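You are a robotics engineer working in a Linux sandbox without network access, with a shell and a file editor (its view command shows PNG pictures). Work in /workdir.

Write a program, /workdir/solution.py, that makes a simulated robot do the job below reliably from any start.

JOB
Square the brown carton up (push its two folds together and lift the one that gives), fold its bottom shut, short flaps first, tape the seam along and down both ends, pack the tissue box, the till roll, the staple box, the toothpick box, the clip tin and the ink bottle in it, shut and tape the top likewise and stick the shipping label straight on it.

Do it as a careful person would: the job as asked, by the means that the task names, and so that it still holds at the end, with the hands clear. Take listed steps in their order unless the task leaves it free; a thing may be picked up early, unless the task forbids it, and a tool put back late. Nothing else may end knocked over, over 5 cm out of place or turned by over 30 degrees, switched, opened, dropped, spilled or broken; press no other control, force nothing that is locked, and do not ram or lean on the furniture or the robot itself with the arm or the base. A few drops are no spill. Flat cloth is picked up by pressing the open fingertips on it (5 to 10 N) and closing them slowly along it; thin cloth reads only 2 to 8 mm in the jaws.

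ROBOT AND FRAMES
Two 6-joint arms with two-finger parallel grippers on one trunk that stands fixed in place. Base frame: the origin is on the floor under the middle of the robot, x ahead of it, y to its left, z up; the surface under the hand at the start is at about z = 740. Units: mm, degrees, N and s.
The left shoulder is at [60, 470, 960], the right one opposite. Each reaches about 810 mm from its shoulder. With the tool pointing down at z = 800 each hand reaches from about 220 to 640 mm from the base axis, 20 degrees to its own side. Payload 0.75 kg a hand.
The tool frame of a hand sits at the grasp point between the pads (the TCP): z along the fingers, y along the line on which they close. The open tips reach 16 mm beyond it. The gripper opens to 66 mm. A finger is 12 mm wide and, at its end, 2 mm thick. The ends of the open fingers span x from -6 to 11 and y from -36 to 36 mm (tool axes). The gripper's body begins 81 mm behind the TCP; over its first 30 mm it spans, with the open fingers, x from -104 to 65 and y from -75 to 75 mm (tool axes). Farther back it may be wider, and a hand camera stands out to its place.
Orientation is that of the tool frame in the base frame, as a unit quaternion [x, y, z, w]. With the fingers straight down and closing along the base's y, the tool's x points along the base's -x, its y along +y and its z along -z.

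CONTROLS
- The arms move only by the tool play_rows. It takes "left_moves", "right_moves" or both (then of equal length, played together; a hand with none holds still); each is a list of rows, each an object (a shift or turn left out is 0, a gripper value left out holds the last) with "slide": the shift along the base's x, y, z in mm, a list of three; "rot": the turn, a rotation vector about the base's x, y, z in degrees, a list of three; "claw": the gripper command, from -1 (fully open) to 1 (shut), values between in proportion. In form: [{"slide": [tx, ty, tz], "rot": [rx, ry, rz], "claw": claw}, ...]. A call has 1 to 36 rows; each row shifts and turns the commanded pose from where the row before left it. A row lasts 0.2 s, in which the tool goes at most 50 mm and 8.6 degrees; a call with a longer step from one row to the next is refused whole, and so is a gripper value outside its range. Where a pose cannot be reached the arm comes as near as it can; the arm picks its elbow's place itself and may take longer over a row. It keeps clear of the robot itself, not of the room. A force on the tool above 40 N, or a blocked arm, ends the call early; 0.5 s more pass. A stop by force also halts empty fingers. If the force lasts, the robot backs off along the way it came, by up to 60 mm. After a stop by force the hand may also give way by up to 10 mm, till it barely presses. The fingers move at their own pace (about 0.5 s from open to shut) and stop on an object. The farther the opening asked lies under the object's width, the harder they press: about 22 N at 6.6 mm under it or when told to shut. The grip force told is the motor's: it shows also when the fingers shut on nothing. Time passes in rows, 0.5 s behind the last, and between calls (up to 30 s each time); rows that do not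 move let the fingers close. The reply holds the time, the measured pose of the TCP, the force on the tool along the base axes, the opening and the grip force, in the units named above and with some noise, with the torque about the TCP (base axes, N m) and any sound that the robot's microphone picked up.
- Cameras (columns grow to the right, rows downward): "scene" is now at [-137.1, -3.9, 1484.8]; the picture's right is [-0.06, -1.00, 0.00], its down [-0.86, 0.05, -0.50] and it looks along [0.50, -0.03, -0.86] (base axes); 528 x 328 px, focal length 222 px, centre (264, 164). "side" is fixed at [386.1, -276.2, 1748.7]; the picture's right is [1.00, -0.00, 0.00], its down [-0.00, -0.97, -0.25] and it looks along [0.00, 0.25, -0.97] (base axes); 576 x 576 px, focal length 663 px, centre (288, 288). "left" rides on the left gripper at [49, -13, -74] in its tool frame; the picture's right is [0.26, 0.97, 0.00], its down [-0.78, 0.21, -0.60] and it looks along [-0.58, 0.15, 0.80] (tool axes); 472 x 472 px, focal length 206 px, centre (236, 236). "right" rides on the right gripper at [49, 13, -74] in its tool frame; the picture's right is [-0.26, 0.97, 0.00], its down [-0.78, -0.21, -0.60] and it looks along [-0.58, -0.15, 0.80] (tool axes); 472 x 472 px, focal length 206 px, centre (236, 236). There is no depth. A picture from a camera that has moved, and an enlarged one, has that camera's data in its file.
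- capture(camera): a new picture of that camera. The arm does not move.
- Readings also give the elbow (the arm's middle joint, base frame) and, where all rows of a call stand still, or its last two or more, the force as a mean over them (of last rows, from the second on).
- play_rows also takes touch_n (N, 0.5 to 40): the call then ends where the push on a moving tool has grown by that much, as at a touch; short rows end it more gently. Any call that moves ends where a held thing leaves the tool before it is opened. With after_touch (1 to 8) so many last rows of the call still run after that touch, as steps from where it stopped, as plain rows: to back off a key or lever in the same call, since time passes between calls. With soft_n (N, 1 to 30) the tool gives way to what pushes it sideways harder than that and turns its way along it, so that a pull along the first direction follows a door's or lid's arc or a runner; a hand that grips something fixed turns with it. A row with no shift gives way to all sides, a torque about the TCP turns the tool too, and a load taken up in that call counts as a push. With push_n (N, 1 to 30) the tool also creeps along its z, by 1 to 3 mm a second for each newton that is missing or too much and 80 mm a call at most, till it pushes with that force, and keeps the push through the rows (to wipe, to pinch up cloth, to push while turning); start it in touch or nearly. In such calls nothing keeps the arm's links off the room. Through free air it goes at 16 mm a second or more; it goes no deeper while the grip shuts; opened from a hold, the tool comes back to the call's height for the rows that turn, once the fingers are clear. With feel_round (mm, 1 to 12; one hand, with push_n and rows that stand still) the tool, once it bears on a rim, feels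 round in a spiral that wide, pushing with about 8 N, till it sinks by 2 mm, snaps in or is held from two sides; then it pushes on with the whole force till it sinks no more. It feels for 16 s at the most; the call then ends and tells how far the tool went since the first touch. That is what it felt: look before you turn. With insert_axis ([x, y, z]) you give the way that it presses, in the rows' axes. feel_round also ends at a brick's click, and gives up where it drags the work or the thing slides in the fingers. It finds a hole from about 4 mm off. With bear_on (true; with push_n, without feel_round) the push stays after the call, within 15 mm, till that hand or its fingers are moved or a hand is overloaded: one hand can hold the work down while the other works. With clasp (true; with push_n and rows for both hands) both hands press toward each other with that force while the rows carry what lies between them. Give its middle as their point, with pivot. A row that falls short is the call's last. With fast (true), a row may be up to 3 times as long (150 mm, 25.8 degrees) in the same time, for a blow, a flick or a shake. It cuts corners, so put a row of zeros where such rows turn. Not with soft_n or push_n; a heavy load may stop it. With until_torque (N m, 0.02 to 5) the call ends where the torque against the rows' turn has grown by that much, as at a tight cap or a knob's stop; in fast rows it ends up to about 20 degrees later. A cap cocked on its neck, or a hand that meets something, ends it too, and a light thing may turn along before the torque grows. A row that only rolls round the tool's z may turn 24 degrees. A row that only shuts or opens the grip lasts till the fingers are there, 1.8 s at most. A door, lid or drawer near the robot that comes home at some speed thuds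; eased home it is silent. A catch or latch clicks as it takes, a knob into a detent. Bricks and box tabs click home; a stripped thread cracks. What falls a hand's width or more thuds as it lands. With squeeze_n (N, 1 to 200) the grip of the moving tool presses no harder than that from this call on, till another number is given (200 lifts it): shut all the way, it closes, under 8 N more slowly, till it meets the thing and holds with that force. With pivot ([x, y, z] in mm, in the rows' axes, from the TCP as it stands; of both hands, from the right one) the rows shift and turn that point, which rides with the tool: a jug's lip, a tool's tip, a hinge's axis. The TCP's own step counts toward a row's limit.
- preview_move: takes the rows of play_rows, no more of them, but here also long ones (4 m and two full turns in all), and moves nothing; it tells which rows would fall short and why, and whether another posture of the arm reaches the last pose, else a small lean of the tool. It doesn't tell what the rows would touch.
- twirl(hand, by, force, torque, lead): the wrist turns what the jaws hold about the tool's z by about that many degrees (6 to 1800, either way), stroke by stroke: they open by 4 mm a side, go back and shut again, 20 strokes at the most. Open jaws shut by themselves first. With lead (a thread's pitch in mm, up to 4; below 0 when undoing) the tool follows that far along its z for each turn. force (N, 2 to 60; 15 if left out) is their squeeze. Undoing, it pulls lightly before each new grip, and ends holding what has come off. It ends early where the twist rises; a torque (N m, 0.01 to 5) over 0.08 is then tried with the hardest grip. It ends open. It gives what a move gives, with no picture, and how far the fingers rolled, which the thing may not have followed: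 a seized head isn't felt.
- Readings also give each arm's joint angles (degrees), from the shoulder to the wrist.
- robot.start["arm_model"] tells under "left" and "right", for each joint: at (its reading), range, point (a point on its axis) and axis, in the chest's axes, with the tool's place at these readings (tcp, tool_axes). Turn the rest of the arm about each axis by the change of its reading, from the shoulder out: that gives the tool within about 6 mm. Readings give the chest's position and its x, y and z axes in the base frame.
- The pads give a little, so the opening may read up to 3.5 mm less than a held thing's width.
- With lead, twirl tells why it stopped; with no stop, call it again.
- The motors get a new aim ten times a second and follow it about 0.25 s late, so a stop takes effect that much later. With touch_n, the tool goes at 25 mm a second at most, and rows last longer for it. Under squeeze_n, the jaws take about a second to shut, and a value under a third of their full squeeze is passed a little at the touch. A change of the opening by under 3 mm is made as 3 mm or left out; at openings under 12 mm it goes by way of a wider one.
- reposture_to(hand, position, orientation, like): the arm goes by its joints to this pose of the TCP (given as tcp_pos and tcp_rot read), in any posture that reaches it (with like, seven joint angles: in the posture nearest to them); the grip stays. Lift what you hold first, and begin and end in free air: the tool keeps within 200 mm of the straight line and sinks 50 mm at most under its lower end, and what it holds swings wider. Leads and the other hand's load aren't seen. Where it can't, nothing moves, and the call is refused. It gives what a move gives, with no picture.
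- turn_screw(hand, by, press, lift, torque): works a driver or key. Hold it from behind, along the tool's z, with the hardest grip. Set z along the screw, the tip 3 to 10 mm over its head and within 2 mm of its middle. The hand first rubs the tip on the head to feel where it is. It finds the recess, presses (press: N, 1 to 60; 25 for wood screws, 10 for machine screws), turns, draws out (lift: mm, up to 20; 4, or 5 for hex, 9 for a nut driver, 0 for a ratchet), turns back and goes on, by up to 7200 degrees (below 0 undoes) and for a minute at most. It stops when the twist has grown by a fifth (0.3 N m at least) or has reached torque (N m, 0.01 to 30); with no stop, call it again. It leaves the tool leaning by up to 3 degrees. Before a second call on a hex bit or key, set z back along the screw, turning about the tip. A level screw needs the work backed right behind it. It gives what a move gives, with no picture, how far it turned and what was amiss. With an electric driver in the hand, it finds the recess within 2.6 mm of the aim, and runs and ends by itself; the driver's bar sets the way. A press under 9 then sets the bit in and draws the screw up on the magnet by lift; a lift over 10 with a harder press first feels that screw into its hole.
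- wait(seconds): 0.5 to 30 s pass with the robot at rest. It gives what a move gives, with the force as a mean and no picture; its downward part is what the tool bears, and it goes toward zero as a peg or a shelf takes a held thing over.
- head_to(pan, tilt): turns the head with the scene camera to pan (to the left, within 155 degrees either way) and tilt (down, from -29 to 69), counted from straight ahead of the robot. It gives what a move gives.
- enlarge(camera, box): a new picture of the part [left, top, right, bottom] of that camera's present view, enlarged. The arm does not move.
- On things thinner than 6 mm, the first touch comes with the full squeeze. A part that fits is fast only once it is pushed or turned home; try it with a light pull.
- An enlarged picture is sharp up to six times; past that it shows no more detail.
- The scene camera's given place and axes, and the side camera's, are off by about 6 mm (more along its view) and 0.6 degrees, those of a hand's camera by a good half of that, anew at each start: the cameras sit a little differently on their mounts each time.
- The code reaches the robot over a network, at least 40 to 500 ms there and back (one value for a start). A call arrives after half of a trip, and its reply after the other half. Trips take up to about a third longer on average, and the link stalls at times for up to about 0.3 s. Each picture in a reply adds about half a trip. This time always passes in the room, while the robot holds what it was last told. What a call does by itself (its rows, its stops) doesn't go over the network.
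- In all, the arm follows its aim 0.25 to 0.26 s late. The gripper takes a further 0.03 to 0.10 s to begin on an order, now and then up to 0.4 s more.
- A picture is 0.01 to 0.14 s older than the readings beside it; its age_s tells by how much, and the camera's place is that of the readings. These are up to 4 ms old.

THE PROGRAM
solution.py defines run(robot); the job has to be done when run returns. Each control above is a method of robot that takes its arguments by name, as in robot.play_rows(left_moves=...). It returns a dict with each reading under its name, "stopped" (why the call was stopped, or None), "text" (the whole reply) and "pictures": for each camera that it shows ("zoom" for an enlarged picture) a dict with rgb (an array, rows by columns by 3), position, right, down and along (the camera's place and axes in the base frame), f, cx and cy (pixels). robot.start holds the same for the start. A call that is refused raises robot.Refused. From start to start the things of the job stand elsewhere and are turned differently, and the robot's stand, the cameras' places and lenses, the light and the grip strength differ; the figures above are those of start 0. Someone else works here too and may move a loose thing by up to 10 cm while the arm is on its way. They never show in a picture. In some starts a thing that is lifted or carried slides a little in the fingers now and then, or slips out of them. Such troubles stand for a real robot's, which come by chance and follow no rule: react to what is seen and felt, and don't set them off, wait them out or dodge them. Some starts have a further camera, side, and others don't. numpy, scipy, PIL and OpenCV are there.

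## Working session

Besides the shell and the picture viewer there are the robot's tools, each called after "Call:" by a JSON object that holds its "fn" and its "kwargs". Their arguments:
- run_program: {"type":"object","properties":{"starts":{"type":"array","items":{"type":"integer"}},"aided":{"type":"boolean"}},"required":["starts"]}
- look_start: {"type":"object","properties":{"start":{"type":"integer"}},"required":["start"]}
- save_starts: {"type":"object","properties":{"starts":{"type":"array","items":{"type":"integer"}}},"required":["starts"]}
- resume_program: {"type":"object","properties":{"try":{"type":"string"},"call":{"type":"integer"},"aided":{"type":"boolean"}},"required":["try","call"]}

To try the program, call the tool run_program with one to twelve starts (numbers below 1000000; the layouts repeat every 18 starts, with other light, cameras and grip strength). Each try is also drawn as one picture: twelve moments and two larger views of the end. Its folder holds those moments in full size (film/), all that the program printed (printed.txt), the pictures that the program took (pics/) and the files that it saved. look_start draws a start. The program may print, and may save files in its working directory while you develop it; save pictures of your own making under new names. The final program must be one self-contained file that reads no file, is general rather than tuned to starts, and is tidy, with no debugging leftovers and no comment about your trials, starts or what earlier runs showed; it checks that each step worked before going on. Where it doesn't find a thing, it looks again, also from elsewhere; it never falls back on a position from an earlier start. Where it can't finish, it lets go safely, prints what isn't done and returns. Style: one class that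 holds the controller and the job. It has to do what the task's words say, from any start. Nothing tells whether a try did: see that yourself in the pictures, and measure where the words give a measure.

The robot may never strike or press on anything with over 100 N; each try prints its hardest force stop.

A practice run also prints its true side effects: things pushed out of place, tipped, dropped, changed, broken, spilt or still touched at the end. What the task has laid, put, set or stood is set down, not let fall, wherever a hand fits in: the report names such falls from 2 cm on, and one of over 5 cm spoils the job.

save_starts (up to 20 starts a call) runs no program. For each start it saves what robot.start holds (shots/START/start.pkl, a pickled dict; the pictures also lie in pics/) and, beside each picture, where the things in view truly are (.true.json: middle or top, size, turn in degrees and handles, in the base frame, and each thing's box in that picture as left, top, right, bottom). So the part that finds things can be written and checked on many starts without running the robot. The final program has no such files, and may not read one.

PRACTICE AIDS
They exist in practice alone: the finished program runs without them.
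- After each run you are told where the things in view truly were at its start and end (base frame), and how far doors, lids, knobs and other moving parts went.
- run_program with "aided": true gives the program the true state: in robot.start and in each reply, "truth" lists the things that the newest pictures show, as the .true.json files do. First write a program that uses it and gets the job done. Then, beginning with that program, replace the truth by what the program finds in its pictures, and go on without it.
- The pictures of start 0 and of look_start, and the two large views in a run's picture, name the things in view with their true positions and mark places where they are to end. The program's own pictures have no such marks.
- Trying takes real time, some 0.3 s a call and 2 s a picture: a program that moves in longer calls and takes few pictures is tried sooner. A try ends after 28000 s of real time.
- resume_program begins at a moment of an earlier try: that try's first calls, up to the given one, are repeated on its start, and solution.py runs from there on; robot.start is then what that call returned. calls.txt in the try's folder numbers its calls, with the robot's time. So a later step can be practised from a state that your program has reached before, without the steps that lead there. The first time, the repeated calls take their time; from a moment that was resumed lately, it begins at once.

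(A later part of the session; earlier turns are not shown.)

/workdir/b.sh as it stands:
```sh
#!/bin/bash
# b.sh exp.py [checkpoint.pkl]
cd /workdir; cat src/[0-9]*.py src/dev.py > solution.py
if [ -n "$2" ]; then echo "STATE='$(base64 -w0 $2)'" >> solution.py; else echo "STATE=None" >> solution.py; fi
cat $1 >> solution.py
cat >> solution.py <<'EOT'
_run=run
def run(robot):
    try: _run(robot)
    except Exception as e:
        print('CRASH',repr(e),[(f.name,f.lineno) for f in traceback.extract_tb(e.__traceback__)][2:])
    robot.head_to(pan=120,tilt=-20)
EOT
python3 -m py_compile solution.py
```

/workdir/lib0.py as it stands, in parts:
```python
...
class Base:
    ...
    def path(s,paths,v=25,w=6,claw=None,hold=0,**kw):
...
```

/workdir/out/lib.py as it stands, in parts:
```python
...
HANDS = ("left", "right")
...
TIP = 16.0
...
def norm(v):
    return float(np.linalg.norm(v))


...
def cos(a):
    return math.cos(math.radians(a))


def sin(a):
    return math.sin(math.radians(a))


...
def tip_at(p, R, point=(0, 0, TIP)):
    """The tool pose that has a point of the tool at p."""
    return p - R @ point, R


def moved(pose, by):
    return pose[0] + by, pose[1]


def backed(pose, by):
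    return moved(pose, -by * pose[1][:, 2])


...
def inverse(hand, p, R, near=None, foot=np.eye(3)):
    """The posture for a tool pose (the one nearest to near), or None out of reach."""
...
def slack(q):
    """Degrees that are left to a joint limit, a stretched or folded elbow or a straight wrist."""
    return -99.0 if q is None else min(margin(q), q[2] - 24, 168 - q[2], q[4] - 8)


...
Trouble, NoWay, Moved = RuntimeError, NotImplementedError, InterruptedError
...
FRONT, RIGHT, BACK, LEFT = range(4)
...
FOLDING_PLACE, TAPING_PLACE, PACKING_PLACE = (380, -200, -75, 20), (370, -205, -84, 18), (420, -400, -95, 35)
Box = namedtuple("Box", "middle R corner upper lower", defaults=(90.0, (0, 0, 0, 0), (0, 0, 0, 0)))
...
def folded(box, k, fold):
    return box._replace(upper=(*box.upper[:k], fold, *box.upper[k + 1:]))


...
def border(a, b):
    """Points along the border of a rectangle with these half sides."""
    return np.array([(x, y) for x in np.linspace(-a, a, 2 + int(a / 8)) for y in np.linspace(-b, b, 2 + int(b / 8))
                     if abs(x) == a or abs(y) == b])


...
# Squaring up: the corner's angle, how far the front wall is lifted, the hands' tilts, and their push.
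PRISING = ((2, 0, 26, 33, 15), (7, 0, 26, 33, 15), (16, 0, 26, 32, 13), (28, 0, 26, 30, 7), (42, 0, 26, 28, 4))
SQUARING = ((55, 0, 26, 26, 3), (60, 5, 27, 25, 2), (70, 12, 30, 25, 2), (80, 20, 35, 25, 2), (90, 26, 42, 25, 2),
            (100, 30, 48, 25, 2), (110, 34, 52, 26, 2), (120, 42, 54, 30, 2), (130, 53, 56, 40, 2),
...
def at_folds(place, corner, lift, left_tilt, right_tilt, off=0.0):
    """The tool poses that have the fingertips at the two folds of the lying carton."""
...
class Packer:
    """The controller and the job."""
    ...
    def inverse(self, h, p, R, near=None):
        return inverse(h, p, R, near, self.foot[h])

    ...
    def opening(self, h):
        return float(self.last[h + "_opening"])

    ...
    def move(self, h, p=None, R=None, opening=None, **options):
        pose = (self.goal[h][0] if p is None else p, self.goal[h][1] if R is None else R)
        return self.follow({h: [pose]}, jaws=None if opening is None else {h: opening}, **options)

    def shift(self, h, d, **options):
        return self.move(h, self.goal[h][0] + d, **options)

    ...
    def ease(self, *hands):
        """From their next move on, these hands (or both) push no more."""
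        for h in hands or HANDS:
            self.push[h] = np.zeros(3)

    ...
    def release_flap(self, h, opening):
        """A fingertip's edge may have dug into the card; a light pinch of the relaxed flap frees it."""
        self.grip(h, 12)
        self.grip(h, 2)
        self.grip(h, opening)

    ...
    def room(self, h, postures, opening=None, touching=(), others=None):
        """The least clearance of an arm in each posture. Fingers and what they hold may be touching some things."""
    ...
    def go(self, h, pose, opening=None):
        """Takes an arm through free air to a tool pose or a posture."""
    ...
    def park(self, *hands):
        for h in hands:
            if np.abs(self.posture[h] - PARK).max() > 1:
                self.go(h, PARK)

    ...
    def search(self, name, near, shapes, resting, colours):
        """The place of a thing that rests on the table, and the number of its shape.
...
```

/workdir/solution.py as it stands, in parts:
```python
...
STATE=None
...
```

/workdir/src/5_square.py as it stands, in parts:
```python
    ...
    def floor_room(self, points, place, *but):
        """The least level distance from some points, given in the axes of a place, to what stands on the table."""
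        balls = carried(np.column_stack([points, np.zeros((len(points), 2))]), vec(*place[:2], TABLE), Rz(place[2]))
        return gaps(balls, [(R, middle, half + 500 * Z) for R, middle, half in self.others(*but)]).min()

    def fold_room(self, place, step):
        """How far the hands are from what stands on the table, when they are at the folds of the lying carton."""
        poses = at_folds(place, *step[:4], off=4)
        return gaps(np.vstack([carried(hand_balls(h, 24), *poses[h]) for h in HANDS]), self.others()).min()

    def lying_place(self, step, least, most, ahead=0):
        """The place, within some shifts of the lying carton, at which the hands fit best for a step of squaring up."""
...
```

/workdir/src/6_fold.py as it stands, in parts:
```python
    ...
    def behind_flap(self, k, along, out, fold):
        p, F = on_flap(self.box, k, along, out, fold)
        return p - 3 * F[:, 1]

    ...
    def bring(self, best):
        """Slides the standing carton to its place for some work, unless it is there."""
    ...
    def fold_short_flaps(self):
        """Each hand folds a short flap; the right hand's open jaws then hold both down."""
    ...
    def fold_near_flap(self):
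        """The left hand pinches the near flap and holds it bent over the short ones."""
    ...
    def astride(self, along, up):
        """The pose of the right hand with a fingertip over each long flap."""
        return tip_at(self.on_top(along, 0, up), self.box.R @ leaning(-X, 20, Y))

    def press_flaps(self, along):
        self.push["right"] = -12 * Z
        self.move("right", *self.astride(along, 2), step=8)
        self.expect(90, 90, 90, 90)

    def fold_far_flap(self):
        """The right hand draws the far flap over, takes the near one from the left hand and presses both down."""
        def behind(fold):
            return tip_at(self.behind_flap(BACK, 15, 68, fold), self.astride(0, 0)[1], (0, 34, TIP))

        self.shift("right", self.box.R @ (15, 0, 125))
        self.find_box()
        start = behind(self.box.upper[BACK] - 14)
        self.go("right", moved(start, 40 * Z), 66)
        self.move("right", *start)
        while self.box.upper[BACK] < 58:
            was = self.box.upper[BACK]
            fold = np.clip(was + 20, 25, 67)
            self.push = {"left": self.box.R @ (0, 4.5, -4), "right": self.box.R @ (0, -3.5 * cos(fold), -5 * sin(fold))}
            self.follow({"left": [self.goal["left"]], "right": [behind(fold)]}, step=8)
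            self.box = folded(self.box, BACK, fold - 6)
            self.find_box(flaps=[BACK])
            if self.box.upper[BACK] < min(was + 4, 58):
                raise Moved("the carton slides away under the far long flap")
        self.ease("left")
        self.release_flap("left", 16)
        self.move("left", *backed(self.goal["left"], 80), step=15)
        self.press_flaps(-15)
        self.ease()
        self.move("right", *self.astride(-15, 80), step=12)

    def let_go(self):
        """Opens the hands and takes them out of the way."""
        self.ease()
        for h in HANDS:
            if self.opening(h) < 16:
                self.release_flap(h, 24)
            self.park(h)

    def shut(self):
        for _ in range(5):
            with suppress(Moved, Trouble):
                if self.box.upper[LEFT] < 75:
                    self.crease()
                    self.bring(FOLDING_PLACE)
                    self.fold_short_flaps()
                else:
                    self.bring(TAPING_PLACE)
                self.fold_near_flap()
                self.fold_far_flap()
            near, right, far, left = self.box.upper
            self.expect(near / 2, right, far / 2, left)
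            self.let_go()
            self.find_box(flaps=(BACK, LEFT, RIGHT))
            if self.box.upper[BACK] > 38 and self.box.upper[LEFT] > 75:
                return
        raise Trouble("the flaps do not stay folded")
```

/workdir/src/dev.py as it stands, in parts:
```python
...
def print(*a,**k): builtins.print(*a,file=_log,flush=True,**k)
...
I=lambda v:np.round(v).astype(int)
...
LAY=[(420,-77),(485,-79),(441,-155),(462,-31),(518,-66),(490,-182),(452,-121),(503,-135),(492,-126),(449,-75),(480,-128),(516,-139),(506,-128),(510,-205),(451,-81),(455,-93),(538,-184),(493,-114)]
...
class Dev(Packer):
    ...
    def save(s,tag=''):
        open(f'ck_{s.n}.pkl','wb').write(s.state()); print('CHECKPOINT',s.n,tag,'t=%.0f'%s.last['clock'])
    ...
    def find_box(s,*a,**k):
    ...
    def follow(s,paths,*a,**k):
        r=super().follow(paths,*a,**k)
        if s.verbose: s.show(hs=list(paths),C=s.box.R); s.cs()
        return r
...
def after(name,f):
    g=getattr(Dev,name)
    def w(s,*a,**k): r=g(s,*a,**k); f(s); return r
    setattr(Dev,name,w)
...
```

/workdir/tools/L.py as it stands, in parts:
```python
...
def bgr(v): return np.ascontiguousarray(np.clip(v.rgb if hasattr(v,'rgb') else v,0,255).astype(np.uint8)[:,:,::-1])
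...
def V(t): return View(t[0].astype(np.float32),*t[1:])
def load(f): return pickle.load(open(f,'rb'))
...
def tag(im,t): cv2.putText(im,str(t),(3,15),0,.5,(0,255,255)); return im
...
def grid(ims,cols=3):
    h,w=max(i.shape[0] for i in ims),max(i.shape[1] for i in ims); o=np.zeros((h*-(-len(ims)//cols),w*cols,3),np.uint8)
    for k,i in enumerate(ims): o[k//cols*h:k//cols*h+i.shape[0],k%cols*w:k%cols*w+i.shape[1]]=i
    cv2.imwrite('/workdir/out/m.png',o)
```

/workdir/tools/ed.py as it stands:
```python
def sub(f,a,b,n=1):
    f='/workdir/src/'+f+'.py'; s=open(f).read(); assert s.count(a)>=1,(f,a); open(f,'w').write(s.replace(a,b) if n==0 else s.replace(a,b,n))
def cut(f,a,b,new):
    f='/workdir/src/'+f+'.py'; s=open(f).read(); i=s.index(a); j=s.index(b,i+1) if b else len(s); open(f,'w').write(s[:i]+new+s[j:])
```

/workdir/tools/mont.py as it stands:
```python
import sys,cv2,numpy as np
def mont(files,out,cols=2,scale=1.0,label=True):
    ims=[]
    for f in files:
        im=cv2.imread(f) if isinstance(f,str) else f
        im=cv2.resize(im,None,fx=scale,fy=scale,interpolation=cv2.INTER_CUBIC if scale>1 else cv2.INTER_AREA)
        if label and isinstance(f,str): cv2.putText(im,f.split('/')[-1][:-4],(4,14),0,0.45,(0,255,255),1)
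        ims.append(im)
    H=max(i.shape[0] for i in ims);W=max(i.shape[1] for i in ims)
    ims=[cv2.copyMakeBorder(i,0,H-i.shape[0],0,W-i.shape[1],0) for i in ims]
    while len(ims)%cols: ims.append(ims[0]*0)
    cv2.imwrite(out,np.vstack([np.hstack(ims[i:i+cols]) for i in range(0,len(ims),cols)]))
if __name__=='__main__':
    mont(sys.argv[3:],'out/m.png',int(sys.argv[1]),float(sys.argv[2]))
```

View /workdir/runs/152_start82/film.png

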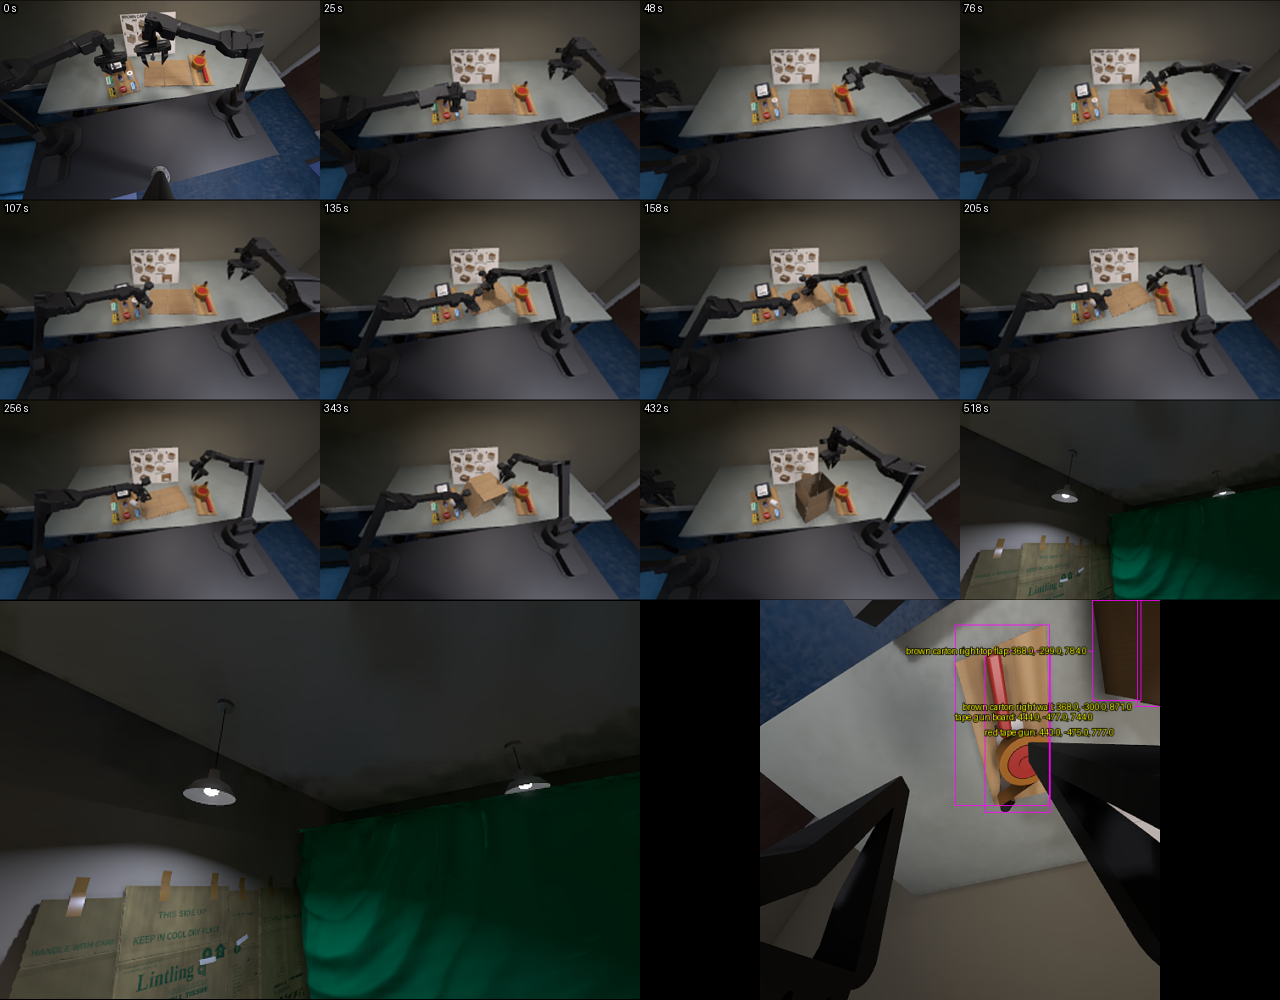

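```bash
cd /workdir && ls runs/152_start82/*.pkl | tr '\n' ' ' | sed 's/runs.152_start82.//g'; python3 - <<'E'
exec(open('tools/L.py').read())
ims=[]
for n in (124,127,148,169,172,202):
    for f in glob.glob(f'runs/152_start82/v_{n:04d}_box.pkl'):
        ims.append(tag(bgr(V(load(f)['view'])),n))
grid(ims,2)
E
```

```text
ck_235.pkl ck_68.pkl v_0053_seek.pkl v_0055_seek.pkl v_0059_seek.pkl v_0061_seek.pkl v_0063_seek.pkl v_0065_seek.pkl v_0067_seek.pkl v_0068_seek.pkl v_0069_box.pkl v_0073_box.pkl v_0079_box.pkl v_0082_box.pkl v_0088_box.pkl v_0091_box.pkl v_0097_box.pkl v_0100_box.pkl v_0106_box.pkl v_0109_box.pkl v_0115_box.pkl v_0118_box.pkl v_0124_box.pkl v_0127_box.pkl v_0148_box.pkl v_0169_box.pkl v_0172_box.pkl v_0178_box.pkl v_0181_box.pkl v_0202_box.pkl v_0223_box.pkl v_0226_box.pkl v_0235_box.pkl v_0238_box.pkl v_0247_box.pkl v_0250_box.pkl v_0259_box.pkl v_0262_box.pkl v_0266_box.pkl v_0274_box.pkl v_0278_box.pkl v_0280_box.pkl v_0282_box.pkl v_0284_box.pkl v_0293_box.pkl 
```

View /workdir/out/m.png

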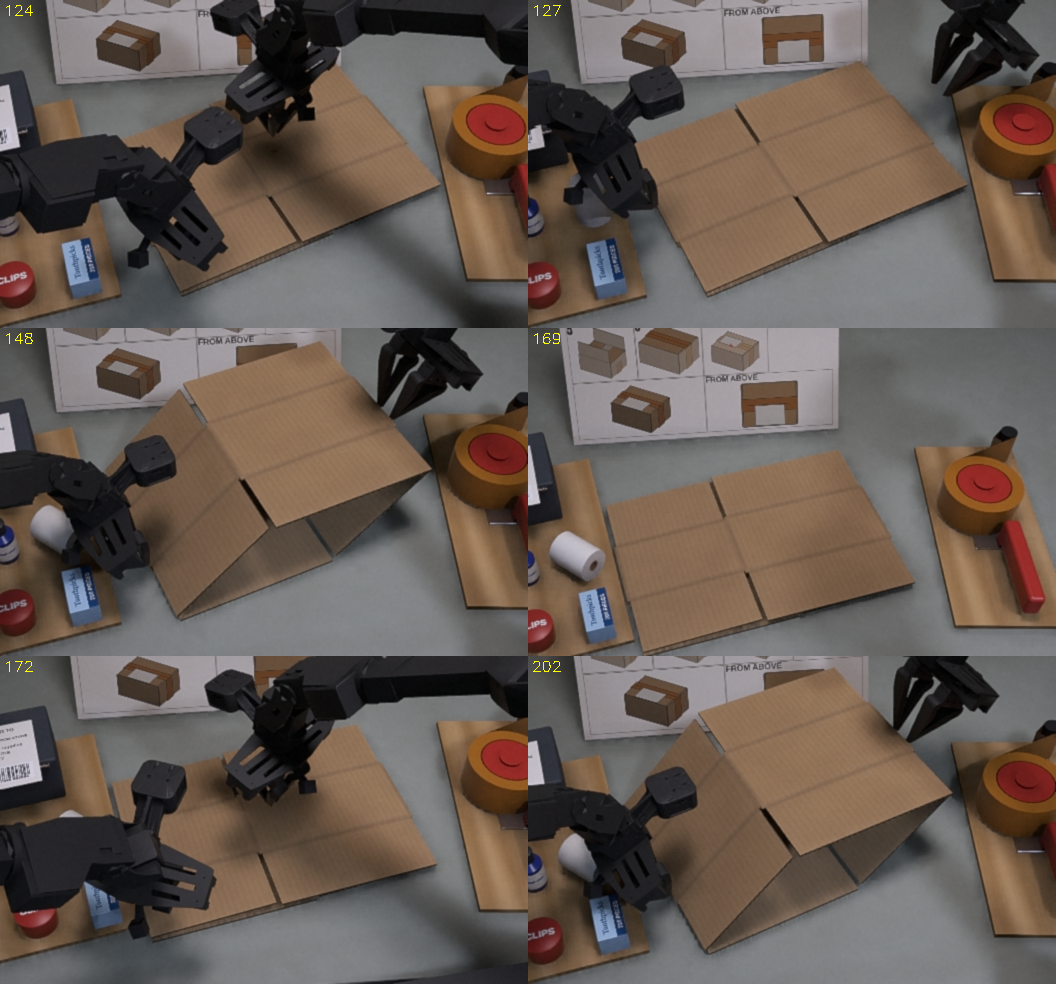

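```bash
cd /workdir; cat > tools/lp.py <<'E'
exec(open('tools/L.py').read())
import re
def ck(L):
    for d in sorted(glob.glob('runs/1[3-5]*_start*'))[::-1]:
        if int(d.split('start')[1])%18==L and os.path.exists(d+'/log.txt'):
            m=re.search(r'CHECKPOINT (\d+) square_up',open(d+'/log.txt').read())
            if m and int(m[1])>30: return f'{d}/ck_{m[1]}.pkl'
def st(f):
    s=Packer.__new__(Packer); s.__dict__.update(pickle.loads(zlib.decompress(open(f,'rb').read()))); s.box=Box(*s.box); return s
if __name__=='__main__':
  for L in map(int,sys.argv[1].split(',')):
    s=st(ck(L)); o=f'{L} from {np.round(s.flat)}'
    for tilt in (26,18,10):
        step=(2,0,tilt,33,15)
        try: p=s.lying_place(step,(-220,-80,-15),(40,80,35))
        except Trouble: o+=' | none'; continue
        qs=[s.inverse(h,*pose) for h,pose in at_folds(p,*step[:4]).items()]
        rim=border(185,130)+(80,0)
        o+=f' | {tilt}: {np.round(p).astype(int)} room {s.fold_room(p,step):.0f} rim {s.floor_room(rim,p):.0f} sl {slack(qs[0]):.0f}'
    print(o,flush=True)
E
export OMP_NUM_THREADS=1; time (python3 tools/lp.py 0,2,4,6,8,10,12,14,16 > /tmp/o0 2>&1 & python3 tools/lp.py 1,3,5,7,9,11,13,15,17 > /tmp/o1 2>&1; wait); cat /tmp/o0 /tmp/o1 | sort -n | sed 's/  */ /g'
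```

```text
0 from [ 416. -76. -102.] | 26: [ 398 -87 -105] room 15 rim 6 sl 20 | 18: [ 397 -82 -105] room 18 rim 11 sl 19 | 10: [ 400 -79 -105] room 18 rim 14 sl 17
1 from [ 480. -76. -112.] | 26: [ 368 -107 -99] room 16 rim 10 sl 24 | 18: [378 -97 -97] room 18 rim 28 sl 23 | 10: [393 -90 -94] room 18 rim 39 sl 21
2 from [ 440. -149. -102.] | 26: [ 370 -154 -87] room 13 rim 45 sl 21 | 18: [ 366 -158 -96] room 18 rim 20 sl 16 | 10: [ 380 -150 -94] room 18 rim 39 sl 12
3 from [460. -36. -91.] | 26: [322 -33 -90] room 5 rim 1 sl 13 | 18: [334 -30 -92] room 11 rim 3 sl 21 | 10: [339 -28 -94] room 12 rim 3 sl 30
4 from [517. -68. -78.] | 26: [ 382 -121 -88] room 18 rim 4 sl 23 | 18: [ 410 -104 -93] room 18 rim 8 sl 20 | 10: [410 -97 -93] room 19 rim 15 sl 18
5 from [ 486. -181. -90.] | 26: [ 410 -177 -92] room 18 rim 66 sl 12 | 18: [ 405 -167 -88] room 19 rim 64 sl 12 | 10: [ 393 -153 -84] room 18 rim 43 sl 12
6 from [ 450. -125. -83.] | 26: [ 392 -133 -49] room 17 rim -1 sl 20 | 18: [ 382 -105 -86] room 6 rim 23 sl 25 | 10: [ 482 -116 -71] room 13 rim 4 sl 9
7 from [ 501. -132. -97.] | 26: [ 380 -104 -82] room 18 rim 3 sl 17 | 18: [ 425 -111 -104] room 18 rim 32 sl 12 | 10: [ 444 -106 -92] room 18 rim 3 sl 12
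8 from [ 490. -125. -94.] | 26: [379 -84 -86] room 18 rim 8 sl 19 | 18: [402 -89 -95] room 18 rim 17 sl 22 | 10: [ 424 -96 -100] room 18 rim 22 sl 14
9 from [449. -76. -72.] | 26: [377 -64 -85] room 18 rim 48 sl 17 | 18: [379 -61 -85] room 19 rim 50 sl 25 | 10: [457 -50 -73] room 19 rim 29 sl 23
10 from [ 483. -134. -102.] | 26: [ 484 -106 -70] room 12 rim 6 sl 20 | 18: [ 489 -109 -71] room 13 rim 4 sl 15 | 10: [ 490 -106 -72] room 13 rim 5 sl 10
11 from [ 520. -141. -98.] | 26: [ 382 -156 -91] room 18 rim 38 sl 19 | 18: [ 395 -150 -87] room 18 rim 31 sl 16 | 10: [ 395 -146 -87] room 18 rim 26 sl 12
12 from [ 513. -131. -84.] | 26: [ 351 -158 -93] room 6 rim 2 sl 20 | 18: [ 338 -158 -92] room 12 rim 2 sl 20 | 10: [ 336 -155 -92] room 13 rim 4 sl 16
13 from [ 509. -202. -98.] | 26: [ 390 -199 -88] room 18 rim 36 sl 12 | 18: [ 399 -176 -84] room 18 rim 6 sl 12 | 10: [ 380 -154 -92] room 20 rim 4 sl 12
14 from [445. -84. -98.] | 26: [479 -90 -75] room 13 rim 3 sl 21 | 18: [485 -73 -76] room 14 rim 4 sl 20 | 10: [485 -67 -76] room 16 rim 4 sl 17
15 from [449. -90. -97.] | 26: [389 -38 -88] room 18 rim 12 sl 19 | 18: [ 450 -53 -102] room 18 rim 26 sl 18 | 10: [ 447 -52 -101] room 19 rim 27 sl 17
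16 from [ 537. -179. -108.] | 26: [ 374 -201 -87] room 18 rim 31 sl 14 | 18: [ 379 -188 -85] room 19 rim 40 sl 12 | 10: [ 366 -167 -88] room 18 rim 27 sl 12
17 from [ 485. -114. -88.] | 26: [ 326 -128 -90] room 13 rim 3 sl 19 | 18: [ 334 -125 -92] room 18 rim 3 sl 25 | 10: [ 380 -122 -100] room 18 rim 4 sl 15
real	1m29.300s
user	2m55.053s
sys	0m0.185s
```

```bash
cd /workdir && python3 - <<'E'
import sys; sys.path.insert(0,'tools')
from ed import *
cut('6_fold','    def fold_far_flap','    def shut','''    def fold_far_flap(self):
        """The right hand draws the far flap over, never far ahead of where the flap is seen."""
        def behind(fold):
            return tip_at(self.behind_flap(BACK, 15, 68, fold), self.astride(0, 0)[1], (0, 34, TIP))

        self.find_box()
        start, place = behind(self.box.upper[BACK] - 14), self.box.middle
        self.go("right", moved(start, 40 * Z), 66)
        self.move("right", *start)
        for least in range(25, 50, 3):
            fold = np.clip(self.box.upper[BACK] + 21, least, 67)
            self.push = {"left": self.box.R @ (0, 4.5, -4), "right": self.box.R @ (0, -3.5 * cos(fold), -5 * sin(fold))}
            self.follow({"left": [self.goal["left"]], "right": [behind(fold)]}, step=8)
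            self.box = folded(self.box, BACK, fold - 6)
            self.find_box(flaps=[BACK])
            if self.box.upper[BACK] > 57:
                return
            if norm(self.box.middle - place) > 42:
                break
        raise Moved("the carton slides away under the far long flap")

    def press_shut(self):
        """The right hand takes the near flap over from the left hand and presses both long flaps down."""
        self.ease("left")
        self.release_flap("left", 16)
        self.move("left", *backed(self.goal["left"], 80), step=15)
        self.press_flaps(-15)
        self.ease()
        self.move("right", *self.astride(-15, 80), step=12)

    def let_go(self):
        """Opens the hands, draws them back from what they touch and takes them out of the way."""
        self.ease()
        for h in reversed(HANDS):
            if self.opening(h) < 14:
                self.release_flap(h, 16)
            if self.room(h, [self.posture[h]])[0] < 8:
                with suppress(Trouble):
                    self.move(h, *backed(self.goal[h], 70), step=15)
        self.park(*HANDS)

''')
cut('6_fold','''                    self.fold_short_flaps()
''','''            near, right, far, left''','''                    self.fold_short_flaps()
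                    self.fold_near_flap()
                    self.shift("right", self.box.R @ (15, 0, 125))
                else:
                    self.bring(TAPING_PLACE)
                    self.park("right")
                    self.fold_near_flap()
                self.fold_far_flap()
                self.press_shut()
''')
sub('2_shapes','PRISING = ((2, 0, 26, 33, 15), (7, 0, 26, 33, 15), (16, 0, 26, 32, 13), (28, 0, 26, 30, 7), (42, 0, 26, 28, 4))','PRISING = ((2, 0, 18, 33, 15), (7, 0, 18, 33, 15), (16, 0, 18, 32, 13), (28, 0, 17, 30, 7), (42, 0, 16, 28, 4))')
sub('2_shapes','((55, 0, 26, 26, 3), (60, 5, 27, 25, 2),','((55, 0, 16, 26, 3), (60, 5, 22, 25, 2),')
E
cat >> src/dev.py <<'E'
class suppress:
    def __init__(s,*k): s.k=k
    def __enter__(s): pass
    def __exit__(s,t,e,tb):
        if t and issubclass(t,s.k): print('   ABORT suppressed',str(e)[:70],[f.name for f in traceback.extract_tb(tb)][:4]); return True
E
cat > e.py <<'E'
def run(robot):
    b=Dev(robot,STATE)
    S=['get_bearings','square_up','shut']
    after('place_flat',lambda s:print('prise room %.1f'%s.fold_room(s.flat,PRISING[0]),I(s.flat)))
    fb=Dev.find_box; st={'n':0}
    def f(s,*a,**k):
        fb(s,*a,**k)
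        if k.get('flaps')==[BACK]:
            st['n']+=1
            if st['n']==st['at']: raise Moved('injected')
    Dev.find_box=f
    for k in range(b.__dict__.get('stage',0),len(S)):
        b.stage=k
        if k: b.save(S[k])
        getattr(b,S[k])()
        if k==0: L=int(np.argmin([norm(b.flat[:2]-l) for l in LAY])); st['at']={3:1,6:2,12:3,14:4,16:2}.get(L,0)
    print('ALL DONE')
E
./b.sh e.py; sed -n '/def shut/,$p' src/6_fold.py
```

```text
    def shut(self):
        for _ in range(5):
            with suppress(Moved, Trouble):
                if self.box.upper[LEFT] < 75:
                    self.crease()
                    self.bring(FOLDING_PLACE)
                    self.fold_short_flaps()
                    self.fold_near_flap()
                    self.shift("right", self.box.R @ (15, 0, 125))
                else:
                    self.bring(TAPING_PLACE)
                    self.park("right")
                    self.fold_near_flap()
                self.fold_far_flap()
                self.press_shut()
            near, right, far, left = self.box.upper
            self.expect(near / 2, right, far / 2, left)
            self.let_go()
            self.find_box(flaps=(BACK, LEFT, RIGHT))
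            if self.box.upper[BACK] > 38 and self.box.upper[LEFT] > 75:
                return
        raise Trouble("the flaps do not stay folded")
```

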